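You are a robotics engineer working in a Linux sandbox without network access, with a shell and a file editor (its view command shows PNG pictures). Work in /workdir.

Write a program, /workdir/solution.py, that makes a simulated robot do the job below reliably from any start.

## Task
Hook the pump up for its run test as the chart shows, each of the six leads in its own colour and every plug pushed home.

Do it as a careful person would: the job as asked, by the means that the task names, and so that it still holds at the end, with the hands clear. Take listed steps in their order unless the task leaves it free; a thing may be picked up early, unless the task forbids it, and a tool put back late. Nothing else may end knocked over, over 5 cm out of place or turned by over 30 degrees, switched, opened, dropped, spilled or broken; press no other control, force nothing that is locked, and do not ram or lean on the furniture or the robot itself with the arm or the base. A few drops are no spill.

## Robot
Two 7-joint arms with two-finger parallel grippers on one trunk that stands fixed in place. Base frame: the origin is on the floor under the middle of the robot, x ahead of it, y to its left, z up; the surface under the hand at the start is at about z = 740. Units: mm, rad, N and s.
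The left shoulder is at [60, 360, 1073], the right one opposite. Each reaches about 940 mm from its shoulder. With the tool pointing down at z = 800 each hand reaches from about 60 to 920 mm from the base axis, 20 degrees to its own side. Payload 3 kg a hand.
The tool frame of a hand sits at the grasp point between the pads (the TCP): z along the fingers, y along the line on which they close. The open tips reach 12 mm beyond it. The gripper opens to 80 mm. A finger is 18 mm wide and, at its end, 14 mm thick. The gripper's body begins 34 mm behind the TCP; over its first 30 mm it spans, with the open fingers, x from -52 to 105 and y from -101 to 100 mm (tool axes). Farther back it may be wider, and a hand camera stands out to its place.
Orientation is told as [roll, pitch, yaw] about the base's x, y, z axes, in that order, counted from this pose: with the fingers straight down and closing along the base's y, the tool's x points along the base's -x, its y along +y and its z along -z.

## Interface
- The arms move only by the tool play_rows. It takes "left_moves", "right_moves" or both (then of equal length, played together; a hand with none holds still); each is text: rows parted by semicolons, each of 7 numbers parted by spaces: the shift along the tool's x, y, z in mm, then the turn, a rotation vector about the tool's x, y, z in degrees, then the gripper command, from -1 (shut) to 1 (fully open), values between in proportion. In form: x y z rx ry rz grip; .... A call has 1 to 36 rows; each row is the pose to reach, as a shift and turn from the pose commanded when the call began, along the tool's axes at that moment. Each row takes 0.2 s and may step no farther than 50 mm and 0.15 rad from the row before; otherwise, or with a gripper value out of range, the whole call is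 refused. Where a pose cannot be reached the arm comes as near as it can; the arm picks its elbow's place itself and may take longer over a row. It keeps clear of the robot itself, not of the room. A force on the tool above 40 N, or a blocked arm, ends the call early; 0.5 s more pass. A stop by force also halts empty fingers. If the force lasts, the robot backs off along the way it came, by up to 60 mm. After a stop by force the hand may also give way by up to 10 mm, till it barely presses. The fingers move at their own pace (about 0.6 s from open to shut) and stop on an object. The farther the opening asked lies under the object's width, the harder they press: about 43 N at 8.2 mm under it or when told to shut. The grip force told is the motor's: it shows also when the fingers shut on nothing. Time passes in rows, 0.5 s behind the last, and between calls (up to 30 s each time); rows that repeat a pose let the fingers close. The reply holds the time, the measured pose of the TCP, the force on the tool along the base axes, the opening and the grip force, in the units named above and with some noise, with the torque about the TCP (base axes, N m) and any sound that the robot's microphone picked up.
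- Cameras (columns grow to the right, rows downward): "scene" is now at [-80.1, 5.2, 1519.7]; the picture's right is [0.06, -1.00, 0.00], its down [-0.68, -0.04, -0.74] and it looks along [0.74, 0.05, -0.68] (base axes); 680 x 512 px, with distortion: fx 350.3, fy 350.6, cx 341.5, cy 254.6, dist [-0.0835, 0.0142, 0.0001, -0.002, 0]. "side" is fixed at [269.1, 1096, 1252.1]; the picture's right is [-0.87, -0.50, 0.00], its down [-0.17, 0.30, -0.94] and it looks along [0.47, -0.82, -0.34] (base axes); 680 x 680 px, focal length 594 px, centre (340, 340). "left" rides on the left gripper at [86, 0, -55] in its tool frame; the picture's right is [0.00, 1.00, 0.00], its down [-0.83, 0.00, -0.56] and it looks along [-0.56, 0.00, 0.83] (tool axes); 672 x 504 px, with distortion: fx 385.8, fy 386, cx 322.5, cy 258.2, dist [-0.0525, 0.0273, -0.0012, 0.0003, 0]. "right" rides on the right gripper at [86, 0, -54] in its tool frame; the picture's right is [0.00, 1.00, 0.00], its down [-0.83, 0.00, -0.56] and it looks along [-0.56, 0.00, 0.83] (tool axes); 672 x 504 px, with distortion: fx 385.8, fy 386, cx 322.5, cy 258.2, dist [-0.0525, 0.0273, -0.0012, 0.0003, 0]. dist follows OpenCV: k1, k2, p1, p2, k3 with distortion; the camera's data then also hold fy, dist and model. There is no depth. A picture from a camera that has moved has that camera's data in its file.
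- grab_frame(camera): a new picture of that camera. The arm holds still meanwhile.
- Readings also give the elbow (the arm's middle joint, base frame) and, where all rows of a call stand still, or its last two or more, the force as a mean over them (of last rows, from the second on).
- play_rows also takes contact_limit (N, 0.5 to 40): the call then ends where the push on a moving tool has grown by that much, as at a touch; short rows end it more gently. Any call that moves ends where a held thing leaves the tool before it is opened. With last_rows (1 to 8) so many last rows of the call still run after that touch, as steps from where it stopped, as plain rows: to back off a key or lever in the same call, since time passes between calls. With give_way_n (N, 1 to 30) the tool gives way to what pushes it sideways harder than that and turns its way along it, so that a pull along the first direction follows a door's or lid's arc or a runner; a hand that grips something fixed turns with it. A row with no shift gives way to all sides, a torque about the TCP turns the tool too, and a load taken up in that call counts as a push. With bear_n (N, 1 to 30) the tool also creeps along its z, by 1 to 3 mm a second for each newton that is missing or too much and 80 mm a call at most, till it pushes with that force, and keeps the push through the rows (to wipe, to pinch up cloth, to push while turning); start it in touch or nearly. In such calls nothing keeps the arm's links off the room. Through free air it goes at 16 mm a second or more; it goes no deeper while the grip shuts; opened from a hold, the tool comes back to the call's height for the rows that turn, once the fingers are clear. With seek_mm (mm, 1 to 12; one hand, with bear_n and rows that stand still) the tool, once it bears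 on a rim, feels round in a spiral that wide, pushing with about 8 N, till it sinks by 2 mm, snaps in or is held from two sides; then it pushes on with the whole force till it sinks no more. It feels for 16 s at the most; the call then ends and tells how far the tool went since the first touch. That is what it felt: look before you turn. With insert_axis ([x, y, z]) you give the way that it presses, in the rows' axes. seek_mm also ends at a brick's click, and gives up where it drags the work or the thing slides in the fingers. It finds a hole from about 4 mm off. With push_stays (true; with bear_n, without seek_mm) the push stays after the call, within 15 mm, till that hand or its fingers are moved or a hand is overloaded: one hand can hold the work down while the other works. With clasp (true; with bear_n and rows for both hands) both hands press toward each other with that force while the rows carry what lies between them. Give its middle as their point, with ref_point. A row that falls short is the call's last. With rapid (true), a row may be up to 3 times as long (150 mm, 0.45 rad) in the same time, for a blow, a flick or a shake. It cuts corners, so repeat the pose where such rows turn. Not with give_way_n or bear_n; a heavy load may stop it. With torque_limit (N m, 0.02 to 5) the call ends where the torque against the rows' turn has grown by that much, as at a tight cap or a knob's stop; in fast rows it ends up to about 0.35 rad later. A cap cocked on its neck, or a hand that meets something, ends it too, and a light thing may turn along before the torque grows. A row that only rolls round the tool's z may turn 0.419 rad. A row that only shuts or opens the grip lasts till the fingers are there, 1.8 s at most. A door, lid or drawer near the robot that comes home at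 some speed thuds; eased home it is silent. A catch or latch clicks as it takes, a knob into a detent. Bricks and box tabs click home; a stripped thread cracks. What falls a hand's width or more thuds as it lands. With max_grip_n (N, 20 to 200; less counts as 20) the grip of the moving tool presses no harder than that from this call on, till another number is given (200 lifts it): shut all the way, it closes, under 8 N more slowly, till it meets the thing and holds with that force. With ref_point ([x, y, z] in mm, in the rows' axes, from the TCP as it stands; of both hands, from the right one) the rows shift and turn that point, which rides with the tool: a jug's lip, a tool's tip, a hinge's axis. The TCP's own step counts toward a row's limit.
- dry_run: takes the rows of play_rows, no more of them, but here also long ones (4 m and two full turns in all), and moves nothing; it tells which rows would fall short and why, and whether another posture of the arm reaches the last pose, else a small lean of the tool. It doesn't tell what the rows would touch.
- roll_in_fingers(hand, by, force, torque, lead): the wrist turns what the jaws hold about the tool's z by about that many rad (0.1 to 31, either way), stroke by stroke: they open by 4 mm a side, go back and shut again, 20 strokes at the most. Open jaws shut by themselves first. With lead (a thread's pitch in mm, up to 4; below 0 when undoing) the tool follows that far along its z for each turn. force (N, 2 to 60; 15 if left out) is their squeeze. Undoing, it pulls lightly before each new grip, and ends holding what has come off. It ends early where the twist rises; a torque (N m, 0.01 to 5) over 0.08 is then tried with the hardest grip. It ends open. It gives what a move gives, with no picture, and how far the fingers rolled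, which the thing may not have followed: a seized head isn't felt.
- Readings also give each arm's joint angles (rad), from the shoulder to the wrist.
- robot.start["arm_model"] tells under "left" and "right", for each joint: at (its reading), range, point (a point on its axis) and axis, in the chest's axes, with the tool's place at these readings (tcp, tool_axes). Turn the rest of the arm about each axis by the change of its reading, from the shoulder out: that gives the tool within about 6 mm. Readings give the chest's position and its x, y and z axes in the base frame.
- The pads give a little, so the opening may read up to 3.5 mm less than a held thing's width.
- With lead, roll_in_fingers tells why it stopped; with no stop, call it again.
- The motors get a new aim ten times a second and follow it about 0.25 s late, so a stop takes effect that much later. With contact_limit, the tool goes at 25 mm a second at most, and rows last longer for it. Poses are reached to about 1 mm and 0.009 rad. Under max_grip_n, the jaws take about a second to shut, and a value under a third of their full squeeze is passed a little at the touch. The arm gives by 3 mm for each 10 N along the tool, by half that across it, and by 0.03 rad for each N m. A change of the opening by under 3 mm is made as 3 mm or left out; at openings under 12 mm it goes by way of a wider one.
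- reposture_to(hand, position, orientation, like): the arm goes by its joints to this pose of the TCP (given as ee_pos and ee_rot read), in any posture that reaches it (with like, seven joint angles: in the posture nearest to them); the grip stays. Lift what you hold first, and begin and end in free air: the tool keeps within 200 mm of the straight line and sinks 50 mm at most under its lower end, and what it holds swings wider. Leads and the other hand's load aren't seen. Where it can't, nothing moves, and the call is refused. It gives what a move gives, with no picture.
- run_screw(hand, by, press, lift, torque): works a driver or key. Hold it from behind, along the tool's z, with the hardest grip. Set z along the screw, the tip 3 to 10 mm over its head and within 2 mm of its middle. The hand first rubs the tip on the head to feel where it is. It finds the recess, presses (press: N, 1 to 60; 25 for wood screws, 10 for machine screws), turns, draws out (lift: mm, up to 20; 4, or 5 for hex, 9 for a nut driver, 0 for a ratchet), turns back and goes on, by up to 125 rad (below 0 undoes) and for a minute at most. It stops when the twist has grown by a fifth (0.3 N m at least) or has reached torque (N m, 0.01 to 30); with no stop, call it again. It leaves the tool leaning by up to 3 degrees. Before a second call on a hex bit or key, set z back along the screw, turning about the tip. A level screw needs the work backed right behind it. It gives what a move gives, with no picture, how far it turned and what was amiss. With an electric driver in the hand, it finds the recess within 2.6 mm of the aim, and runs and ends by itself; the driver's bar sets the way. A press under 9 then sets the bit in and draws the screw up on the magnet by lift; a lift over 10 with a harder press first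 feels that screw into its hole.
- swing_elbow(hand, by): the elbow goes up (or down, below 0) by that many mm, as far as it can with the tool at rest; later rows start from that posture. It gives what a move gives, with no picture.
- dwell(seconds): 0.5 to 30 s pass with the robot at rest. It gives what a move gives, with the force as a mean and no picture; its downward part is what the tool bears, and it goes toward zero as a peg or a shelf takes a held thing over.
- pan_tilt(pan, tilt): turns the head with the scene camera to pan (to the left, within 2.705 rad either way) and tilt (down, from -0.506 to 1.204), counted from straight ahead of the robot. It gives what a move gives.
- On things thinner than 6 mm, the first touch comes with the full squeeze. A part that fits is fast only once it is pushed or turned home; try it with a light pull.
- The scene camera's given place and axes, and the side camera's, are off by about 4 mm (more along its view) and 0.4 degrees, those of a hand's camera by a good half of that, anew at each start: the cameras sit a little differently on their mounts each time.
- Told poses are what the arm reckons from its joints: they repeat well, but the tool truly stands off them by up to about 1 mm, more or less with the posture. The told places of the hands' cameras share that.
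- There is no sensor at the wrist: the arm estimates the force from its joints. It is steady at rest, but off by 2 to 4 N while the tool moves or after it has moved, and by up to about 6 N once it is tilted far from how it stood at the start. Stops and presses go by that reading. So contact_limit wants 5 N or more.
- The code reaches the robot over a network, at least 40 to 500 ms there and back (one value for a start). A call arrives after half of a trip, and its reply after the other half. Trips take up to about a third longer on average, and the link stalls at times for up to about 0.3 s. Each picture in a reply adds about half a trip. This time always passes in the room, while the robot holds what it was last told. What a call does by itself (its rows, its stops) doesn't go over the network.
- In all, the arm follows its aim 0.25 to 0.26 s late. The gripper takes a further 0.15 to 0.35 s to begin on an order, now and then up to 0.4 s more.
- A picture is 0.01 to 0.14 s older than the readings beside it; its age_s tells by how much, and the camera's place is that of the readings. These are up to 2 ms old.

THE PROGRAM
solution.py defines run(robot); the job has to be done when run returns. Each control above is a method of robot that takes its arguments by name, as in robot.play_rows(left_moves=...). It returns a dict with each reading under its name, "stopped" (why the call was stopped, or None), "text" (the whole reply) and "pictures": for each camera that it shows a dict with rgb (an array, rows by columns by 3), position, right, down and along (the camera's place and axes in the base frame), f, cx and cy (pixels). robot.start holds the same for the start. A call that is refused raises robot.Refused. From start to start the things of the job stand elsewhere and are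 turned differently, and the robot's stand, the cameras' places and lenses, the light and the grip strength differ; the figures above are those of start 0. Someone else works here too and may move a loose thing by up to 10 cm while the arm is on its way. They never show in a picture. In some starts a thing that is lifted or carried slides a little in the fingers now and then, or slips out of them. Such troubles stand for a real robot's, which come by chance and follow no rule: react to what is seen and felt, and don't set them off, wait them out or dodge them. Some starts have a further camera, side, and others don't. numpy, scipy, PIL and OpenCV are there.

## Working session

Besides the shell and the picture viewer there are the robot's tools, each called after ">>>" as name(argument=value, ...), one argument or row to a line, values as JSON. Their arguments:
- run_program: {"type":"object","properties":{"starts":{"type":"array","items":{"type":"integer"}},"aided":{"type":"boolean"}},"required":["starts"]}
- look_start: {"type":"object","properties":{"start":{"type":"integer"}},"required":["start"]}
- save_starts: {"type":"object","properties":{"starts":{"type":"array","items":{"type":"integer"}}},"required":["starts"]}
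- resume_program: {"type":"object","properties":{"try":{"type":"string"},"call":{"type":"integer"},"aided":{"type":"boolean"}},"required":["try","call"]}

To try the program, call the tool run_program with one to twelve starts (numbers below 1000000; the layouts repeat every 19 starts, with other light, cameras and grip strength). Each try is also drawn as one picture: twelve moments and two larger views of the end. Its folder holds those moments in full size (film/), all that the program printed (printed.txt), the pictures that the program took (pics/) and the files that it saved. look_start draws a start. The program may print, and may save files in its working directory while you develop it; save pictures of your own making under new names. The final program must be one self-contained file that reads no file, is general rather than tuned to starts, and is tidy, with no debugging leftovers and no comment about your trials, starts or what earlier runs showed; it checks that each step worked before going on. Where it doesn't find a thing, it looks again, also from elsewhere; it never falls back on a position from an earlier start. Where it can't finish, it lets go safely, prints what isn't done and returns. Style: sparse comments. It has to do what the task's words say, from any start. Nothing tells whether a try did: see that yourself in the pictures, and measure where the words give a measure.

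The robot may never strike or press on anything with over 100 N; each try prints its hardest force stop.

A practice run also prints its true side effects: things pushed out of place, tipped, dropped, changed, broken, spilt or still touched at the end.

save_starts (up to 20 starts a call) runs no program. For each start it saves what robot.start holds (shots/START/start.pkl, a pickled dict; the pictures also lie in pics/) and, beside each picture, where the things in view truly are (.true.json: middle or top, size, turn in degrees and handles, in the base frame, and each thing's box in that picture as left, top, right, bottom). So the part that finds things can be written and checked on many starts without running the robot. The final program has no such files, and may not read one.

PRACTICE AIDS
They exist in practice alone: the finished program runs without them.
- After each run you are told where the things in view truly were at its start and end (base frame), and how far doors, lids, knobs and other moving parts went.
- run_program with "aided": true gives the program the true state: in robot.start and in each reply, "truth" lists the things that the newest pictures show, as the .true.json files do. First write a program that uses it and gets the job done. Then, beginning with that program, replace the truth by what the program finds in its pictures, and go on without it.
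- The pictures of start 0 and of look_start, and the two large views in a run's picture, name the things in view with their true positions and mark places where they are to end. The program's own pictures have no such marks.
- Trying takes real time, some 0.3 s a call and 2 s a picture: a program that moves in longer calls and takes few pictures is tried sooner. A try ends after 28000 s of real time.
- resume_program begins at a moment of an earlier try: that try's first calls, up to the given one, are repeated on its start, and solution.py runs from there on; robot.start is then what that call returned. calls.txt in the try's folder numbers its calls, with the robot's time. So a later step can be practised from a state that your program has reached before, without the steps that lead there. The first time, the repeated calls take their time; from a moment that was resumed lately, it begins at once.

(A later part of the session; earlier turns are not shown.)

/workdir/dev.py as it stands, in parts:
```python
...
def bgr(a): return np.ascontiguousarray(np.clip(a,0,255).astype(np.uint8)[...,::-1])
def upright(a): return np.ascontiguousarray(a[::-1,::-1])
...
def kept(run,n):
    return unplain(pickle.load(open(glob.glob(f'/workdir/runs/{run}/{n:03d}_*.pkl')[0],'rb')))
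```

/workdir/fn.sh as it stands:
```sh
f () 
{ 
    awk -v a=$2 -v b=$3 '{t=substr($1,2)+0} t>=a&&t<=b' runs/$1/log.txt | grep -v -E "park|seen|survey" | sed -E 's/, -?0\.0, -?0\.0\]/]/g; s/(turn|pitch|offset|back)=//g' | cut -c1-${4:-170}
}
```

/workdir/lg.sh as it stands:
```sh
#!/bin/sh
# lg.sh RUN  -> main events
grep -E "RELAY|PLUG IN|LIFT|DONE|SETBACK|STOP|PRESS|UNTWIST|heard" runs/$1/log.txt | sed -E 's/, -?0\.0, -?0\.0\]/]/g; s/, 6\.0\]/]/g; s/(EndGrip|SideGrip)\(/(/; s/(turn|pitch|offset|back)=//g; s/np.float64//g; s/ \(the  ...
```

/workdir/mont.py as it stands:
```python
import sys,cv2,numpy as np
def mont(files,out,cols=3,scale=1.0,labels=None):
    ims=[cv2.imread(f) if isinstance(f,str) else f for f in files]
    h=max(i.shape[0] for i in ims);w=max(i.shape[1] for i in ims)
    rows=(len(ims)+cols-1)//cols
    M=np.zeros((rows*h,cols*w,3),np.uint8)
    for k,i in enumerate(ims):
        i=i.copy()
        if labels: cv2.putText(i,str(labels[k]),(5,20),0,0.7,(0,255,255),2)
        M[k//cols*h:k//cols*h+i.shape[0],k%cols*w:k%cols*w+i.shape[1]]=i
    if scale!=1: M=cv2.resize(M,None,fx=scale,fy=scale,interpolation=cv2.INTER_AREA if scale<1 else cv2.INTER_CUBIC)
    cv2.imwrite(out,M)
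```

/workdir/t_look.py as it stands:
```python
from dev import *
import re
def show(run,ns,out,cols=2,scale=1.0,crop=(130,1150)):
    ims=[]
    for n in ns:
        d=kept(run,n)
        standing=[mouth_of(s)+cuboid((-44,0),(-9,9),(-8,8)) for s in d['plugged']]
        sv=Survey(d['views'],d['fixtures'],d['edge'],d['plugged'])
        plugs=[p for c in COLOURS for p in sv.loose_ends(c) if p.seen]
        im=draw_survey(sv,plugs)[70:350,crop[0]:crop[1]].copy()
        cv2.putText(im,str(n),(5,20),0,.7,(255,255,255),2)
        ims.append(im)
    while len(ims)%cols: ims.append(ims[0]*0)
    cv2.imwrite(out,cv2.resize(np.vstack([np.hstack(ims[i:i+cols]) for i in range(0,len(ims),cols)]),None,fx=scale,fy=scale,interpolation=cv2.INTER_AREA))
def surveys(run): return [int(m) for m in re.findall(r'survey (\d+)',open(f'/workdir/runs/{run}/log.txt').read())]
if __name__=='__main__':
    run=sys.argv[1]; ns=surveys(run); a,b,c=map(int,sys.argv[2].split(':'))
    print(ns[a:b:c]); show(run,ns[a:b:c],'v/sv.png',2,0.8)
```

>>> run_program(
  starts=[1,2,3,4,6,7,8,9],
)

```text
start 1: the program ran to its end; ended at 803 s after 710 calls; force stops 0; side effects: none; picture: runs/018_start1/film.png
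truly, at the start (base frame, mm): red test lead middle [743.0, -106.0, 744.0]; red test plug middle [713.0, 166.0, 746.0], turned 22.0 degrees; red test plug middle [724.0, -384.0, 746.0], turned 176.0 degrees; blue test lead middle [760.0, 151.0, 743.0]; blue test plug middle [786.0, 429.0, 746.0], turned -5.0 degrees; blue test plug middle [723.0, -125.0, 746.0], turned 167.0 degrees; green test lead middle [614.0, 45.0, 743.0]; green test plug middle [615.0, 324.0, 746.0], turned 0.0 degrees; green test plug middle [615.0, -235.0, 746.0], turned -180.0 degrees; yellow test lead middle [589.0, -59.0, 743.0]; yellow test plug middle [574.0, 220.0, 746.0], turned 3.0 degrees; yellow test plug middle [604.0, -338.0, 746.0], turned -177.0 degrees; white test lead middle [695.0, 29.0, 744.0]; white test plug middle [691.0, 307.0, 746.0], turned 3.0 degrees; white test plug middle [715.0, -248.0, 746.0], turned -178.0 degrees; black test lead middle [702.0, -28.0, 743.0]
truly, at the end (base frame, mm): red test lead middle [655.0, 134.0, 765.0]; red test plug middle [774.0, 190.0, 782.0], turned -90.0 degrees; red test plug middle [681.0, -78.0, 748.0], turned -136.0 degrees; blue test lead middle [672.0, 101.0, 764.0]; blue test plug middle [774.0, 152.0, 782.0], turned -90.0 degrees; blue test plug middle [719.0, -123.0, 747.0], turned 42.0 degrees; green test lead middle [671.0, -60.0, 760.0]; green test plug middle [774.0, 114.0, 782.0], turned -90.0 degrees; green test plug middle [774.0, -266.0, 782.0], turned -88.0 degrees; yellow test lead middle [633.0, 67.0, 753.0]; yellow test plug middle [774.0, 266.0, 782.0], turned -90.0 degrees; yellow test plug middle [604.0, -204.0, 746.0], turned -176.0 degrees; white test lead middle [640.0, -295.0, 743.0]; white test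 plug middle [678.0, -20.0, 748.0], turned -13.0 degrees; white test plug middle [628.0, -570.0, 746.0], turned -176.0 degrees; black test lead middle [657.0, 59.0, 752.0]
Trying anew: stopped in row 10 (right hand): the held thing left the tool; the commanded pose is now the measured one
Not done: yellow plug in capacitor C1, white plug in capacitor C2, red plug in pump U1, blue plug in pump U2, white plug in pump Z1, black plug in pump Z2

start 2: the program ran to its end; ended at 1358 s after 1044 calls; force stops 122, the hardest at 76 N; side effects: none; picture: runs/018_start2/film.png
truly, at the start (base frame, mm): red test lead middle [724.0, -25.0, 743.0]; red test plug middle [695.0, 251.0, 746.0], turned 1.0 degrees; red test plug middle [751.0, -302.0, 746.0], turned -174.0 degrees; blue test lead middle [695.0, -59.0, 745.0]; blue test plug middle [770.0, 208.0, 746.0], turned -24.0 degrees; blue test plug middle [675.0, -337.0, 746.0], turned -177.0 degrees; green test lead middle [612.0, 73.0, 743.0]; green test plug middle [615.0, 353.0, 746.0], turned -1.0 degrees; green test plug middle [609.0, -206.0, 746.0], turned 179.0 degrees; yellow test lead middle [581.0, -5.0, 743.0]; yellow test plug middle [578.0, 275.0, 746.0], turned 1.0 degrees; yellow test plug middle [585.0, -284.0, 746.0], turned -179.0 degrees; white test lead middle [738.0, 119.0, 743.0]; white test plug middle [717.0, 398.0, 746.0], turned 4.0 degrees; white test plug middle [758.0, -159.0, 746.0], turned -176.0 degrees; black test lead middle [662.0, -74.0, 744.0]
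truly, at the end (base frame, mm): red test lead middle [673.0, 0.0, 754.0]; red test plug middle [774.0, 190.0, 782.0], turned -90.0 degrees; red test plug middle [774.0, -114.0, 782.0], turned -90.0 degrees; blue test lead middle [648.0, -1.0, 757.0]; blue test plug middle [774.0, 152.0, 782.0], turned -90.0 degrees; blue test plug middle [773.0, -152.0, 782.0], turned -90.0 degrees; green test lead middle [693.0, -76.0, 769.0]; green test plug middle [774.0, 114.0, 782.0], turned -90.0 degrees; green test plug middle [774.0, -266.0, 782.0], turned -90.0 degrees; yellow test lead middle [647.0, 120.0, 758.0]; yellow test plug middle [774.0, 266.0, 782.0], turned -90.0 degrees; yellow test plug middle [774.0, 19.0, 782.0], turned -90.0 degrees; white test lead middle [686.0, -139.0, 761.0]; white test plug middle [774.0, -19.0, 782.0], turned -90.0 degrees; white test plug middle [774.0, -190.0, 782.0], turned -89.0 degrees; black test lead middle [723.0, -16.0, 770.0]
pped in row 2 (right hand): the force on the tool passed its limit at 53 N (the readings are from after the stop); the commanded pose is now the measured one
Trying anew: stopped in row 2 (right hand): the force on the tool passed its limit at 56 N (the readings are from after the stop); the commanded pose is now the measured one
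Trying anew: stopped in row 2 (right hand): the force on the tool passed its limit at 55 N (the readings are from after the stop); the commanded pose is now the measured one
Trying anew: stopped in row 3 (right hand): the force on the tool passed its limit at 59 N (the readings are from after the stop); the commanded pose is now the measured one
Trying anew: stopped in row 2 (right hand): the force on the tool passed its limit at 48 N (the readings are from after the stop); the commanded pose is now the measured one
Trying anew: stopped in row 2 (right hand): the force on the tool passed its limit at 50 N (the readings are from after the stop); the commanded pose is now the measured one
Trying anew: stopped in row 3 (right hand): the force on the tool passed its limit at 53 N (the readings are from after the stop); the commanded pose is now the measured one
Trying anew: stopped in row 2 (right hand): the force on the tool passed its limit at 51 N (the readings are from after the stop); the commanded pose is now the measured one
Trying anew: stopped in row 2 (right hand): the force on the tool passed its limit at 49 N (the readings are from after the stop); the commanded pose is now the measured one
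Trying anew: stopped in row 2 (right hand): the force on the tool passed its limit at 53 N (the readings are from after the stop); the commanded pose is now the measured one
Trying anew: stopped in row 3 (right hand): the force on the tool passed its limit at 56 N (the readings are from after the stop); the commanded pose is now the measured one
Trying anew: stopped in row 2 (right hand): the force on the tool passed its limit at 49 N (the readings are from after the stop); the commanded pose is now the measured one
Trying anew: stopped in row 10 (left hand): the force on the tool passed its limit at 51 N (the readings are from after the stop); the commanded pose is now the measured one
Trying anew: stopped in row 32 (right hand): the force on the tool passed its limit at 43 N (the readings are from after the stop); the commanded pose is now the measured one
Trying anew: the plug sat badly in the fingers
All six leads are plugged home.

start 3: the program ran to its end; ended at 780 s after 527 calls; force stops 0; side effects: none; picture: runs/018_start3/film.png
truly, at the start (base frame, mm): red test lead middle [746.0, -151.0, 743.0]; red test plug middle [763.0, 128.0, 746.0], turned -6.0 degrees; red test plug middle [733.0, -430.0, 746.0], turned 177.0 degrees; blue test lead middle [753.0, 128.0, 743.0]; blue test plug middle [723.0, 405.0, 746.0], turned 5.0 degrees; blue test plug middle [768.0, -148.0, 746.0], turned 168.0 degrees; green test lead middle [584.0, 42.0, 743.0]; green test plug middle [570.0, 321.0, 746.0], turned 5.0 degrees; green test plug middle [593.0, -237.0, 746.0], turned 179.0 degrees; yellow test lead middle [572.0, -57.0, 743.0]; yellow test plug middle [556.0, 222.0, 746.0], turned 8.0 degrees; yellow test plug middle [578.0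, -336.0, 746.0], turned -179.0 degrees; white test lead middle [662.0, 43.0, 744.0]; white test plug middle [666.0, 323.0, 746.0], turned 0.0 degrees; white test plug middle [616.0, -229.0, 746.0], turned 158.0 degrees; black test lead middle [661.0, -106.0, 743.0]
truly, at the end (base frame, mm): red test lead middle [691.0, 1.0, 762.0]; red test plug middle [774.0, 190.0, 782.0], turned 91.0 degrees; red test plug middle [774.0, -114.0, 782.0], turned -90.0 degrees; blue test lead middle [687.0, -8.0, 758.0]; blue test plug middle [774.0, 152.0, 782.0], turned -90.0 degrees; blue test plug middle [775.0, -152.0, 782.0], turned -90.0 degrees; green test lead middle [667.0, -73.0, 763.0]; green test plug middle [774.0, 114.0, 782.0], turned -90.0 degrees; green test plug middle [775.0, -266.0, 782.0], turned -90.0 degrees; yellow test lead middle [668.0, 105.0, 761.0]; yellow test plug middle [774.0, 266.0, 782.0], turned -90.0 degrees; yellow test plug middle [774.0, 19.0, 782.0], turned -90.0 degrees; white test lead middle [685.0, -74.0, 761.0]; white test plug middle [774.0, -19.0, 782.0], turned -90.0 degrees; white test plug middle [774.0, -190.0, 782.0], turned 90.0 degrees; black test lead middle [707.0, -2.0, 760.0]
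Trying anew: the plug sat badly in the fingers
All six leads are plugged home.

start 4: the program ran to its end; ended at 1560 s after 1123 calls; force stops 15, the hardest at 68 N; side effects: none; picture: runs/018_start4/film.png
truly, at the start (base frame, mm): red test lead middle [757.0, -118.0, 743.0]; red test plug middle [737.0, 161.0, 746.0], turned 6.0 degrees; red test plug middle [770.0, -397.0, 746.0], turned -177.0 degrees; blue test lead middle [727.0, 97.0, 743.0]; blue test plug middle [730.0, 375.0, 746.0], turned -1.0 degrees; blue test plug middle [724.0, -181.0, 746.0], turned -177.0 degrees; green test lead middle [589.0, 57.0, 743.0]; green test plug middle [579.0, 335.0, 746.0], turned 2.0 degrees; green test plug middle [599.0, -222.0, 746.0], turned -179.0 degrees; yellow test lead middle [594.0, -158.0, 733.0]; yellow test plug middle [526.0, 7.0, 607.0], turned 14.0 degrees; yellow test plug middle [672.0, -415.0, 746.0], turned -171.0 degrees; white test lead middle [718.0, 162.0, 744.0]; white test plug middle [697.0, 440.0, 746.0], turned 3.0 degrees; white test plug middle [734.0, -112.0, 746.0], turned 171.0 degrees; black test lead middle [645.0, -46.0, 743.0]
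truly, at the end (base frame, mm): red test lead middle [656.0, 56.0, 779.0]; red test plug middle [630.0, 241.0, 749.0], turned -65.0 degrees; red test plug middle [774.0, -114.0, 782.0], turned -90.0 degrees; blue test lead middle [680.0, 32.0, 766.0]; blue test plug middle [774.0, 152.0, 782.0], turned 91.0 degrees; blue test plug middle [774.0, -152.0, 782.0], turned -90.0 degrees; green test lead middle [696.0, -44.0, 768.0]; green test plug middle [774.0, 114.0, 782.0], turned -90.0 degrees; green test plug middle [774.0, -266.0, 782.0], turned -90.0 degrees; yellow test lead middle [710.0, 176.0, 764.0]; yellow test plug middle [774.0, 266.0, 782.0], turned 90.0 degrees; yellow test plug middle [774.0, 19.0, 782.0], turned 90.0 degrees; white test lead middle [704.0, -18.0, 764.0]; white test plug middle [774.0, -19.0, 782.0], turned -90.0 degrees; white test plug middle [774.0, -189.0, 782.0], turned 90.0 degrees; black test lead middle [715.0, -5.0, 758.0]
Trying anew: the fingers didn't close on the plug
Trying anew: the fingers didn't close on the plug
Trying anew: the cord didn't follow
Trying anew: the cord didn't follow
Trying anew: the plug isn't where it was seen
Trying anew: the plug isn't where it was seen
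Trying anew: the fingers didn't close on the plug
Trying anew: stopped in row 5 (left hand): the force on the tool passed its limit at 41 N (the readings are from after the stop); the commanded pose is now the measured one
Trying anew: stopped in row 1 (right hand): the force on the tool passed its limit at 40 N (the readings are from after the stop); the commanded pose is now the measured one
Trying anew: stopped in row 2 (left hand): the force on the tool passed its limit at 50 N (the readings are from after the stop); the commanded pose is now the measured one
Trying anew: the fingers didn't close on the plug
Trying anew: the plug isn't where it was seen
Trying anew: the plug isn't where it was seen
Trying anew: stopped in row 14 (left hand): the force on the tool passed its limit at 68 N (the readings are from after the stop); the commanded pose is now the measured one
Trying anew: the plug isn't where it was seen
Trying anew: the plug isn't where it was seen
Trying anew: the plug isn't where it was seen
Trying anew: the plug isn't where it was seen
Trying anew: the plug sat badly in the fingers
Trying anew: the fingers didn't close on the plug
Not done: red plug in tester L

start 6: the program ran to its end; ended at 879 s after 468 calls; force stops 0; side effects: none; picture: runs/018_start6/film.png
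truly, at the start (base frame, mm): red test lead middle [703.0, -3.0, 743.0]; red test plug middle [687.0, 275.0, 746.0], turned 9.0 degrees; red test plug middle [717.0, -282.0, 746.0], turned -177.0 degrees; blue test lead middle [713.0, 177.0, 743.0]; blue test plug middle [681.0, 455.0, 746.0], turned 7.0 degrees; blue test plug middle [740.0, -101.0, 747.0], turned -176.0 degrees; green test lead middle [593.0, 117.0, 743.0]; green test plug middle [579.0, 397.0, 746.0], turned 4.0 degrees; green test plug middle [608.0, -162.0, 746.0], turned -177.0 degrees; yellow test lead middle [570.0, 29.0, 743.0]; yellow test plug middle [571.0, 309.0, 746.0], turned 2.0 degrees; yellow test plug middle [565.0, -250.0, 746.0], turned 179.0 degrees; white test lead middle [707.0, 80.0, 744.0]; white test plug middle [665.0, 356.0, 746.0], turned 7.0 degrees; white test plug middle [742.0, -197.0, 746.0], turned -172.0 degrees; black test lead middle [747.0, -20.0, 743.0]
truly, at the end (base frame, mm): red test lead middle [666.0, 66.0, 755.0]; red test plug middle [774.0, 240.0, 782.0], turned -90.0 degrees; red test plug middle [774.0, -64.0, 782.0], turned -90.0 degrees; blue test lead middle [700.0, 70.0, 768.0]; blue test plug middle [774.0, 202.0, 782.0], turned -91.0 degrees; blue test plug middle [774.0, -102.0, 782.0], turned -90.0 degrees; green test lead middle [671.0, -17.0, 759.0]; green test plug middle [774.0, 164.0, 782.0], turned -90.0 degrees; green test plug middle [774.0, -216.0, 782.0], turned -88.0 degrees; yellow test lead middle [642.0, 173.0, 758.0]; yellow test plug middle [774.0, 316.0, 782.0], turned -90.0 degrees; yellow test plug middle [774.0, 69.0, 782.0], turned -90.0 degrees; white test lead middle [648.0, -27.0, 756.0]; white test plug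 middle [774.0, 31.0, 782.0], turned -89.0 degrees; white test plug middle [774.0, -140.0, 782.0], turned -91.0 degrees; black test lead middle [707.0, 48.0, 759.0]
All six leads are plugged home.

start 7: the program ran to its end; ended at 866 s after 545 calls; force stops 0; side effects: none; picture: runs/018_start7/film.png
truly, at the start (base frame, mm): red test lead middle [768.0, 2.0, 744.0]; red test plug middle [755.0, 280.0, 746.0], turned 2.0 degrees; red test plug middle [775.0, -278.0, 746.0], turned -179.0 degrees; blue test lead middle [764.0, 83.0, 743.0]; blue test plug middle [785.0, 362.0, 746.0], turned -5.0 degrees; blue test plug middle [763.0, -195.0, 746.0], turned -175.0 degrees; green test lead middle [606.0, 55.0, 743.0]; green test plug middle [613.0, 335.0, 746.0], turned -1.0 degrees; green test plug middle [600.0, -224.0, 746.0], turned 179.0 degrees; yellow test lead middle [580.0, -16.0, 743.0]; yellow test plug middle [574.0, 264.0, 746.0], turned 1.0 degrees; yellow test plug middle [586.0, -295.0, 746.0], turned -179.0 degrees; white test lead middle [737.0, -74.0, 743.0]; white test plug middle [745.0, 206.0, 746.0], turned -2.0 degrees; white test plug middle [729.0, -354.0, 746.0], turned 180.0 degrees; black test lead middle [655.0, -65.0, 743.0]
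truly, at the end (base frame, mm): red test lead middle [685.0, 23.0, 757.0]; red test plug middle [774.0, 190.0, 782.0], turned -90.0 degrees; red test plug middle [774.0, -114.0, 782.0], turned -89.0 degrees; blue test lead middle [686.0, 6.0, 756.0]; blue test plug middle [774.0, 152.0, 782.0], turned -90.0 degrees; blue test plug middle [773.0, -152.0, 782.0], turned -89.0 degrees; green test lead middle [674.0, -67.0, 756.0]; green test plug middle [774.0, 114.0, 782.0], turned -90.0 degrees; green test plug middle [774.0, -266.0, 782.0], turned -90.0 degrees; yellow test lead middle [660.0, 103.0, 759.0]; yellow test plug middle [774.0, 266.0, 782.0], turned -90.0 degrees; yellow test plug middle [774.0, 19.0, 782.0], turned -90.0 degrees; white test lead middle [662.0, -59.0, 761.0]; white test plug middle [774.0, -19.0, 782.0], turned -91.0 degrees; white test plug middle [774.0, -190.0, 782.0], turned -90.0 degrees; black test lead middle [708.0, -4.0, 762.0]
Trying anew: the plug sat badly in the fingers
Trying anew: the fingers didn't close on the plug
All six leads are plugged home.

start 8: the program ran to its end; ended at 766 s after 568 calls; force stops 1, the hardest at 54 N; side effects: none; picture: runs/018_start8/film.png
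truly, at the start (base frame, mm): red test lead middle [692.0, -83.0, 743.0]; red test plug middle [692.0, 197.0, 746.0], turned 0.0 degrees; red test plug middle [693.0, -362.0, 746.0], turned -180.0 degrees; blue test lead middle [725.0, 186.0, 744.0]; blue test plug middle [759.0, 462.0, 746.0], turned -4.0 degrees; blue test plug middle [701.0, -85.0, 747.0], turned -171.0 degrees; green test lead middle [647.0, 200.0, 743.0]; green test plug middle [678.0, 478.0, 746.0], turned -6.0 degrees; green test plug middle [616.0, -77.0, 746.0], turned 174.0 degrees; yellow test lead middle [586.0, 5.0, 743.0]; yellow test plug middle [590.0, 285.0, 746.0], turned -1.0 degrees; yellow test plug middle [582.0, -274.0, 746.0], turned 179.0 degrees; white test lead middle [731.0, 43.0, 744.0]; white test plug middle [733.0, 319.0, 746.0], turned -6.0 degrees; white test plug middle [712.0, -233.0, 746.0], turned -180.0 degrees; black test lead middle [645.0, -37.0, 743.0]
truly, at the end (base frame, mm): red test lead middle [688.0, 61.0, 765.0]; red test plug middle [774.0, 240.0, 782.0], turned 90.0 degrees; red test plug middle [774.0, -64.0, 782.0], turned -90.0 degrees; blue test lead middle [681.0, 46.0, 761.0]; blue test plug middle [774.0, 202.0, 782.0], turned -90.0 degrees; blue test plug middle [774.0, -102.0, 782.0], turned -89.0 degrees; green test lead middle [691.0, -9.0, 762.0]; green test plug middle [774.0, 164.0, 782.0], turned -90.0 degrees; green test plug middle [774.0, -215.0, 782.0], turned 90.0 degrees; yellow test lead middle [647.0, 168.0, 757.0]; yellow test plug middle [774.0, 316.0, 782.0], turned -90.0 degrees; yellow test plug middle [774.0, 69.0, 782.0], turned -90.0 degrees; white test lead middle [651.0, -91.0, 756.0]; white test plug middle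 [774.0, 31.0, 782.0], turned -90.0 degrees; white test plug middle [774.0, -140.0, 782.0], turned -89.0 degrees; black test lead middle [710.0, 47.0, 757.0]
Trying anew: stopped in row 7 (left hand): the held thing left the tool; the commanded pose is now the measured one
Trying anew: stopped in row 4 (left hand): the force on the tool passed its limit at 54 N (the readings are from after the stop); the commanded pose is now the measured one
All six leads are plugged home.

start 9: the program ran to its end; ended at 712 s after 448 calls; force stops 0; side effects: none; picture: runs/018_start9/film.png
truly, at the start (base frame, mm): red test lead middle [761.0, -152.0, 743.0]; red test plug middle [777.0, 127.0, 746.0], turned -2.0 degrees; red test plug middle [751.0, -431.0, 746.0], turned 178.0 degrees; blue test lead middle [762.0, 126.0, 743.0]; blue test plug middle [776.0, 405.0, 746.0], turned -3.0 degrees; blue test plug middle [750.0, -153.0, 746.0], turned 177.0 degrees; green test lead middle [569.0, 48.0, 743.0]; green test plug middle [572.0, 328.0, 746.0], turned -1.0 degrees; green test plug middle [566.0, -231.0, 746.0], turned 179.0 degrees; yellow test lead middle [582.0, -102.0, 743.0]; yellow test plug middle [591.0, 178.0, 746.0], turned -2.0 degrees; yellow test plug middle [574.0, -381.0, 746.0], turned 178.0 degrees; white test lead middle [710.0, 8.0, 744.0]; white test plug middle [688.0, 286.0, 746.0], turned 5.0 degrees; white test plug middle [738.0, -269.0, 746.0], turned -175.0 degrees; black test lead middle [709.0, -24.0, 743.0]
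truly, at the end (base frame, mm): red test lead middle [653.0, 26.0, 758.0]; red test plug middle [774.0, 190.0, 782.0], turned 21.0 degrees; red test plug middle [775.0, -114.0, 782.0], turned -90.0 degrees; blue test lead middle [653.0, 14.0, 760.0]; blue test plug middle [774.0, 152.0, 782.0], turned -90.0 degrees; blue test plug middle [775.0, -152.0, 782.0], turned -90.0 degrees; green test lead middle [666.0, -69.0, 765.0]; green test plug middle [774.0, 114.0, 782.0], turned -91.0 degrees; green test plug middle [774.0, -266.0, 782.0], turned 89.0 degrees; yellow test lead middle [664.0, 88.0, 765.0]; yellow test plug middle [774.0, 266.0, 782.0], turned -89.0 degrees; yellow test plug middle [774.0, 19.0, 782.0], turned -90.0 degrees; white test lead middle [647.0, -105.0, 758.0]; white test plug middle [774.0, -19.0, 782.0], turned -90.0 degrees; white test plug middle [774.0, -190.0, 782.0], turned -90.0 degrees; black test lead middle [721.0, 5.0, 763.0]
Trying anew: the fingers didn't close on the plug
All six leads are plugged home.
```

```bash
cd /workdir; ./lg.sh 018_start1 130 | head -50; echo; ./lg.sh 018_start2 130 | head -42
```

```text
[11s c19] RELAY  red left [-71.6, 164.2][111.3] to [-132.0, 156.0][84.0] (-90, 30, 4)
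[41s c51] RELAY  black left [-34.6, 242.1][77.1] to [-216.0, 324.0][84.0] (-90, 30, 4)
[75s c83] RELAY  blue left [1.4, 427.2][84.5] to [-120.0, 432.0][84.0] (-90, 30, 4)
[110s c114] RELAY tug white right [-70.9, -238.7][-71.7] to [-138.0, -324.0][-84.0] (90, 30, 4)
[145s c147] RELAY tug red left [-132.0, 156.7][84.6] to [-150.0, 252.0][84.0] (0, 0, 0)
[177s c176] RELAY tug red left [-151.1, 255.8][86.0] to [-120.0, 348.0][84.0] (-90, 30, 4)
[208s c208] RELAY tug white right [-136.9, -326.5][-90.2] to [-138.0, -420.0][-84.0] CordGrip(0, 0, 33)
[244s c230] RELAY tug red left [-120.2, 349.9][82.5] to [-180.0, 432.0][84.0] (-90, 30, 4)
[273s c258] RELAY tug red left [-180.6, 432.7][83.1] to [-144.0, 528.0][84.0] (0, 0, 0)
[306s c277] PLUG IN red tester L left [-144.6, 530.1][86.3] (0, 33, 11) 
[341s c296] DONE tester L True
[348s c303] PLUG IN green tester PE left [-173.7, 324.4][89.4] (0, 33, 11) 
[379s c321] DONE tester PE True
[385s c328] PLUG IN green pump PE right [-177.4, -228.8][-78.5] (0, 29, 8) crowded
[398s c336]    STOP stopped in row 10 (right hand): the held thing left the tool
[401s c336] SETBACK stopped in row 10 (right hand): the held thing left the tool
[415s c345] PLUG IN black tester COM left [-217.5, 324.4][81.3] (0, 30, 8) 
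[456s c369] DONE tester COM True
[462s c383] RELAY  green right [-171.4, -214.4][-68.6] to [-216.0, -252.0][-84.0] (90, 30, 4)
[492s c412] RELAY tug white right [-139.6, -421.4][-85.7] to [-144.0, -516.0][-84.0] CordGrip(180, 0, 33)
[528s c440] RELAY tug white right [-145.6, -518.1][-86.0] to [-156.0, -564.0][-84.0] CordGrip(180, 0, 33)
[561s c463] PLUG IN yellow tester AUX left [-216.4, 219.2][96.6] (0, 33, 11) 
[598s c481] DONE tester AUX True
[604s c499] PLUG IN green pump PE right [-220.9, -253.4][-83.8] (0, 29, 8) 
[638s c516] DONE pump PE True
[644s c534] PLUG IN blue tester N left [-117.4, 429.6][84.3] (0, 33, 11) 
[681s c553] DONE tester N True
[688s c598] RELAY tug white right [-157.9, -567.2][-85.9] to [-192.0, -540.0][-84.0] CordGrip(180, 0, 33)
[733s c655] RELAY tug white right [-193.2, -542.0][-86.6] to [-156.0, -564.0][-84.0] CordGrip(180, 0, 33)

[8s c15] RELAY  black right [-72.7, -344.3][-70.3] to [-131.0, -432.0][-84.0] SkewGrip(25, 31, 3)
[35s c34] RELAY  red left [-90.0, 247.8][90.6] to [-119.0, 216.0][84.0] SkewGrip(-31, 31, 3)
[64s c59] RELAY  white left [-69.1, 395.1][94.3] to [-131.0, 348.0][84.0] (180, 0, 0)
[92s c78] RELAY  red right [-40.0, -291.1][-83.6] to [-143.0, -516.0][-84.0] (90, 30, 4)
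[118s c96] RELAY  white right [-25.5, -165.0][-91.2] to [-161.0, -288.0][-84.0] (90, 30, 4)
[143s c114] RELAY  blue left [-18.3, 203.3][64.4] to [-119.0, 348.0][84.0] (-84, 34, -3)
[174s c133] PLUG IN black pump Z2 right [-132.6, -433.3][-88.9] (0, 29, 8) crowded
[212s c152] DONE pump Z2 True
[217s c159] PLUG IN black tester COM left [-129.5, 120.9][91.7] (0, 33, 11) crowded
[253s c178] DONE tester COM True
[255s c184] RELAY  blue right [-66.3, -143.6][-34.2] to [-209.0, -372.0][-84.0] (0, 0, 0)
[267s c191]    STOP stopped in row 13 (right hand): the force on the tool passed its limit at 57 N
[271s c191] SETBACK stopped in row 13 (right hand): the force on the tool passed its limit at 57 N
[285s c198]    STOP stopped in row 3 (right hand): the force on the tool passed its limit at 49 N
[286s c198] UNTWIST right [-114.9, -190.7, 110.8][127.2, -0.3, 180.0] [-121.5, -235.0, 275.2][180.0, 15.0, 180.0]
[286s c199]    STOP stopped (right hand): the force on the tool passed its limit at 59 N
[287s c200]    STOP stopped in row 3 (right hand): the force on the tool passed its limit at 50 N
[288s c212] RELAY  red right [-66.9, -47.4][104.5] to [-149.0, 120.0][84.0] (-90, 30, 4)
[294s c214]    STOP stopped in row 3 (right hand): the force on the tool passed its limit at 52 N
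[295s c214] SETBACK stopped in row 3 (right hand): the force on the tool passed its limit at 52 N
[295s c215]    STOP stopped in row 3 (right hand): the force on the tool passed its limit at 48 N
[296s c215] UNTWIST left [-310.6, 444.6, 343.4][-179.9, 0.2, -179.9] [-121.5, 235.0, 275.2][180.0, 15.0, 180.0]
[298s c216] UNTWIST right [-107.1, -204.9, 129.8][143.6, -4.8, -172.7] [-121.5, -235.0, 275.2][180.0, 15.0, 180.0]
[298s c217]    STOP stopped (right hand): the force on the tool passed its limit at 49 N
[299s c218]    STOP stopped in row 2 (right hand): the force on the tool passed its limit at 48 N
[300s c221]    STOP stopped in row 2 (right hand): the force on the tool passed its limit at 50 N
[303s c221] UNTWIST left [-303.6, 437.0, 341.2][-179.9, 0.9, -179.9] [-172.9, 420.0, 284.1][180.0, 8.0, 180.0]
[304s c222] UNTWIST right [-109.3, -208.5, 132.7][146.4, -3.5, -168.9] [-172.9, -420.0, 284.1][180.0, 8.0, 180.0]
[304s c223]    STOP stopped (right hand): the force on the tool passed its limit at 48 N
[305s c224]    STOP stopped in row 2 (right hand): the force on the tool passed its limit at 53 N
[306s c234] RELAY tug white right [-157.9, -273.7][-105.9] to [-209.0, -408.0][-84.0] (180, 0, 0)
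[306s c235]    STOP stopped in row 2 (right hand): the force on the tool passed its limit at 57 N
[311s c235] SETBACK stopped in row 2 (right hand): the force on the tool passed its limit at 57 N
[311s c236]    STOP stopped in row 3 (right hand): the force on the tool passed its limit at 55 N
[313s c236] UNTWIST left [-300.9, 438.7, 341.5][-179.9, 0.9, -179.9] [-121.5, 235.0, 275.2][180.0, 15.0, 180.0]
[314s c237] UNTWIST right [-110.8, -207.3, 131.3][151.3, -3.8, -165.0] [-121.5, -235.0, 275.2][180.0, 15.0, 180.0]
[314s c238]    STOP stopped (right hand): the force on the tool passed its limit at 57 N
[315s c239]    STOP stopped in row 2 (right hand): the force on the tool passed its limit at 55 N
[316s c242]    STOP stopped in row 2 (right hand): the force on the tool passed its limit at 65 N
[319s c242] UNTWIST left [-309.4, 442.0, 342.1][-179.8, 0.3, -179.8] [-172.9, 420.0, 284.1][180.0, 8.0, 180.0]
[320s c243] UNTWIST right [-109.5, -209.4, 135.4][152.0, -2.5, -163.3] [-172.9, -420.0, 284.1][180.0, 8.0, 180.0]
[320s c244]    STOP stopped (right hand): the force on the tool passed its limit at 59 N
```

```bash
cd /workdir && . ./fn.sh; f 018_start2 255 286 200; echo; f 018_start1 108 112 200 | head -12;  f 018_start1 686 690 200 | head -8; python3 t_look.py 018_start1 0:20:2; cp v/sv.png v/sv1.png; ls runs/018_start2/film
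```

```text
[255s c184] RELAY  blue right [-66.3, -143.6, 6.0][-34.2] to [-209.0, -372.0, 6.0][-84.0] SideGrip(0, 0, 0)
[261s c187] close 23 [-65.5, -142.5, 7.4][-34.4, -0.7, 0.3] 0.91 [0.0, 1.3, 1.4]
[267s c190] took SideGrip(0, 0, 0) rest 0.36 z 0.26 gap 12.60 
[267s c191]    STOP stopped in row 13 (right hand): the force on the tool passed its limit at 57 N (the readings are from after the stop); the commanded pose is now the measured one
[271s c191] SETBACK stopped in row 13 (right hand): the force on the tool passed its limit at 57 N (the readings are from after the stop); the commanded pose is now the measured one
[285s c198]    STOP stopped in row 3 (right hand): the force on the tool passed its limit at 49 N (the readings are from after the stop); the commanded pose is now the measured one
[286s c198] UNTWIST right [-114.9, -190.7, 110.8][127.2, -0.3, 180.0] [-121.5, -235.0, 275.2][180.0, 15.0, 180.0]
[286s c199]    STOP stopped (right hand): the force on the tool passed its limit at 59 N (the readings are from after the stop); the commanded pose is now the measured one

[110s c114] RELAY tug white right [-70.9, -238.7, 6.0][-71.7] to [-138.0, -324.0, 6.0][-84.0] EndGrip(90, 30, 4)
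[688s c598] RELAY tug white right [-157.9, -567.2, 6.0][-85.9] to [-192.0, -540.0, 6.0][-84.0] CordGrip(180, 0, 33)
[2, 6, 10, 14, 18, 24, 30, 36, 40, 48]
00_0s.png
01_47s.png
02_83s.png
03_138s.png
04_217s.png
05_337s.png
06_466s.png
07_650s.png
08_804s.png
09_991s.png
10_1161s.png
11_1358s.png
```

View /workdir/v/sv1.png

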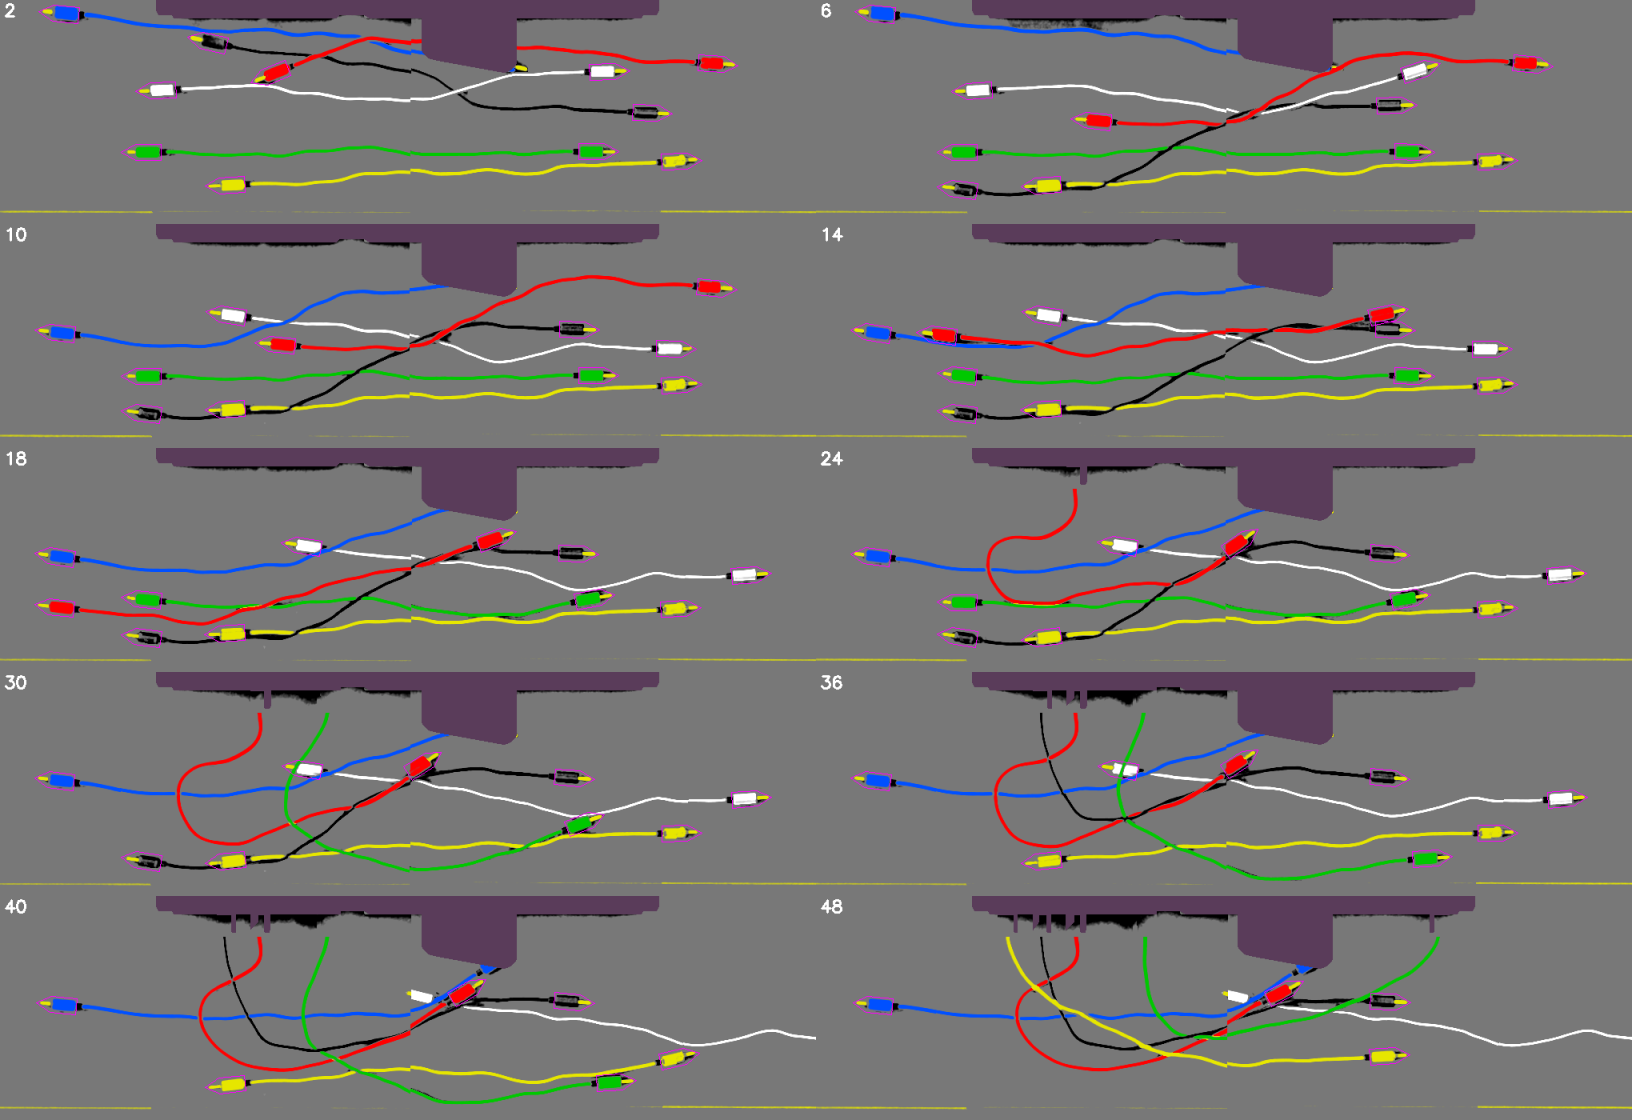

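```bash
cd /workdir && python3 - <<'E'
import cv2,numpy as np,glob
from dev import *
f=sorted(glob.glob('runs/018_start2/film/*.png'))
a=[cv2.imread(f[i]) for i in (5,6)]; print(a[0].shape)
a=[cv2.resize(x[x.shape[0]*2//10:x.shape[0]*7//10, x.shape[1]*3//10:x.shape[1]*8//10],(672,504),interpolation=cv2.INTER_CUBIC) for x in a]
d=kept('018_start2',23); b=[upright(bgr(d['view'].rgb))]
d=kept('018_start2',24); b+=[upright(bgr(d['views'][1].rgb))]
cv2.imwrite('v/a.png',np.vstack([np.hstack(a),np.hstack(b)]))
E
./lg.sh 018_start2 130 | grep -v -E "STOP|UNTWIST|SETBACK stopped" | sed -n 12,70p | cut -c1-90
```

```text
(400, 640, 3)
[288s c212] RELAY  red right [-66.9, -47.4][104.5] to [-149.0, 120.0][84.0] (-90, 30, 4)
[306s c234] RELAY tug white right [-157.9, -273.7][-105.9] to [-209.0, -408.0][-84.0] (180
[322s c248] PLUG IN blue tester N left [-110.5, 338.4][84.0] (0, 30, 8) 
[335s c265] RELAY  white left [-104.0, 217.5][119.8] to [-131.0, 432.0][84.0] (-90, 30, 4)
[373s c291] PLUG IN blue pump U2 right [-118.4, -180.9][-48.5] (0, 29, 8) 
[386s c305] PLUG IN green tester PE left [-169.1, 348.5][89.4] (0, 33, 11) 
[399s c319] PLUG IN yellow capacitor C1 right [-198.3, -282.2][-89.1] (0, 29, 8) 
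[412s c333] PLUG IN yellow tester AUX left [-250.0, 130.0][-90.0] (0, 33, 11) 
[426s c347] PLUG IN green pump PE right [-174.6, -203.9][-90.5] (0, 29, 8) 
[440s c371] RELAY  red left [-48.0, -119.0][169.2] to [-149.0, 120.0][84.0] (180, 22, 0)
[456s c385] PLUG IN blue tester N left [-108.9, 336.8][83.5] (0, 33, 11) 
[469s c399] PLUG IN blue pump U2 right [-118.1, -181.6][-48.8] (0, 29, 8) 
[483s c413] PLUG IN green tester PE left [-169.0, 348.2][89.5] (0, 33, 11) 
[496s c435] RELAY  green right [-174.5, -204.0][-90.6] to [-131.0, -360.0][-84.0] (180, 0,
[511s c449] PLUG IN red pump U1 right [-131.0, -509.2][-79.8] (0, 29, 8) 
[524s c474] LIFT red right pinch [-53.3, -263.6, 14.4][-152.1, -22.0, -180.0] 314 of 355 +
[540s c498] RELAY  red left [-43.3, -107.6][-161.0] to [-119.0, 120.0][84.0] (180, 22, 0)
[552s c507]    heard: pop
[558s c512] PLUG IN red pump U1 right [-137.8, -512.1][-79.1] (0, 29, 8) 
[592s c529] DONE pump U1 True
[595s c533] PLUG IN red tester L left [-81.7, -94.4][9.6] (0, 33, 11) 
[639s c558] DONE tester L True
[645s c565] PLUG IN white capacitor C2 left [-129.0, 428.5][121.8] (0, 29, 8) 
[688s c586] DONE capacitor C2 True
[691s c600] RELAY  white right [-128.4, -63.0][-125.3] to [-119.0, -444.0][-84.0] (0, 0, 0
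[709s c608]    heard: thud
[728s c617] PLUG IN white pump Z1 right [-113.3, -445.2][-86.0] (0, 29, 8) 
[762s c635] DONE pump Z1 True
[764s c639] PLUG IN yellow capacitor C1 right [-199.3, -282.0][-88.9] (0, 29, 8) 
[801s c659] DONE capacitor C1 True
[804s c663] PLUG IN yellow tester AUX left [-208.2, 276.7][89.4] (0, 33, 11) 
[836s c680] DONE tester AUX True
[839s c689] RELAY  blue right [-121.1, -182.5][-47.8] to [-119.0, -348.0][-84.0] (180, 0, 
[868s c705] PLUG IN green pump PE right [-175.4, -203.7][-90.1] (0, 29, 8) 
[899s c722] DONE pump PE True
[901s c731] RELAY  green left [-158.9, 220.5][89.6] to [-167.0, 132.0][84.0] (0, 22, 7)
[936s c749] RELAY  green left [-147.6, 182.6][84.9] to [-191.0, 180.0][84.0] (-90, 30, 4)
[959s c765] PLUG IN green tester PE left [-190.1, 180.9][84.5] (0, 33, 11) crowded
[998s c786] DONE tester PE True
[1001s c797] RELAY  blue left [-114.3, 197.0][80.1] to [-185.0, 276.0][84.0] (180, 0, 0)
[1030s c814] PLUG IN blue pump U2 right [-161.5, -267.2][-82.9] (0, 29, 8) 
[1060s c831] DONE pump U2 True
[1063s c835] PLUG IN blue tester N left [-187.0, 280.8][84.6] (0, 33, 11) 
[1093s c852] DONE tester N True
[1118s c873] PRESS pump Z2 15.50 1
[1131s c888] RELAY  black right [-146.9, -223.6][-170.6] to [-185.0, -228.0][-84.0] (0, 0,
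[1167s c903] PLUG IN black pump Z2 right [-162.9, -176.2][49.6] (0, 29, 8) 
[1233s c952] SETBACK the plug sat badly in the fingers
[1236s c956] PLUG IN black pump Z2 right [-150.6, -183.8][44.8] (0, 29, 8) crowded
[1285s c991] DONE pump Z2 True
[1311s c1012] PRESS tester COM 13.93 1
```

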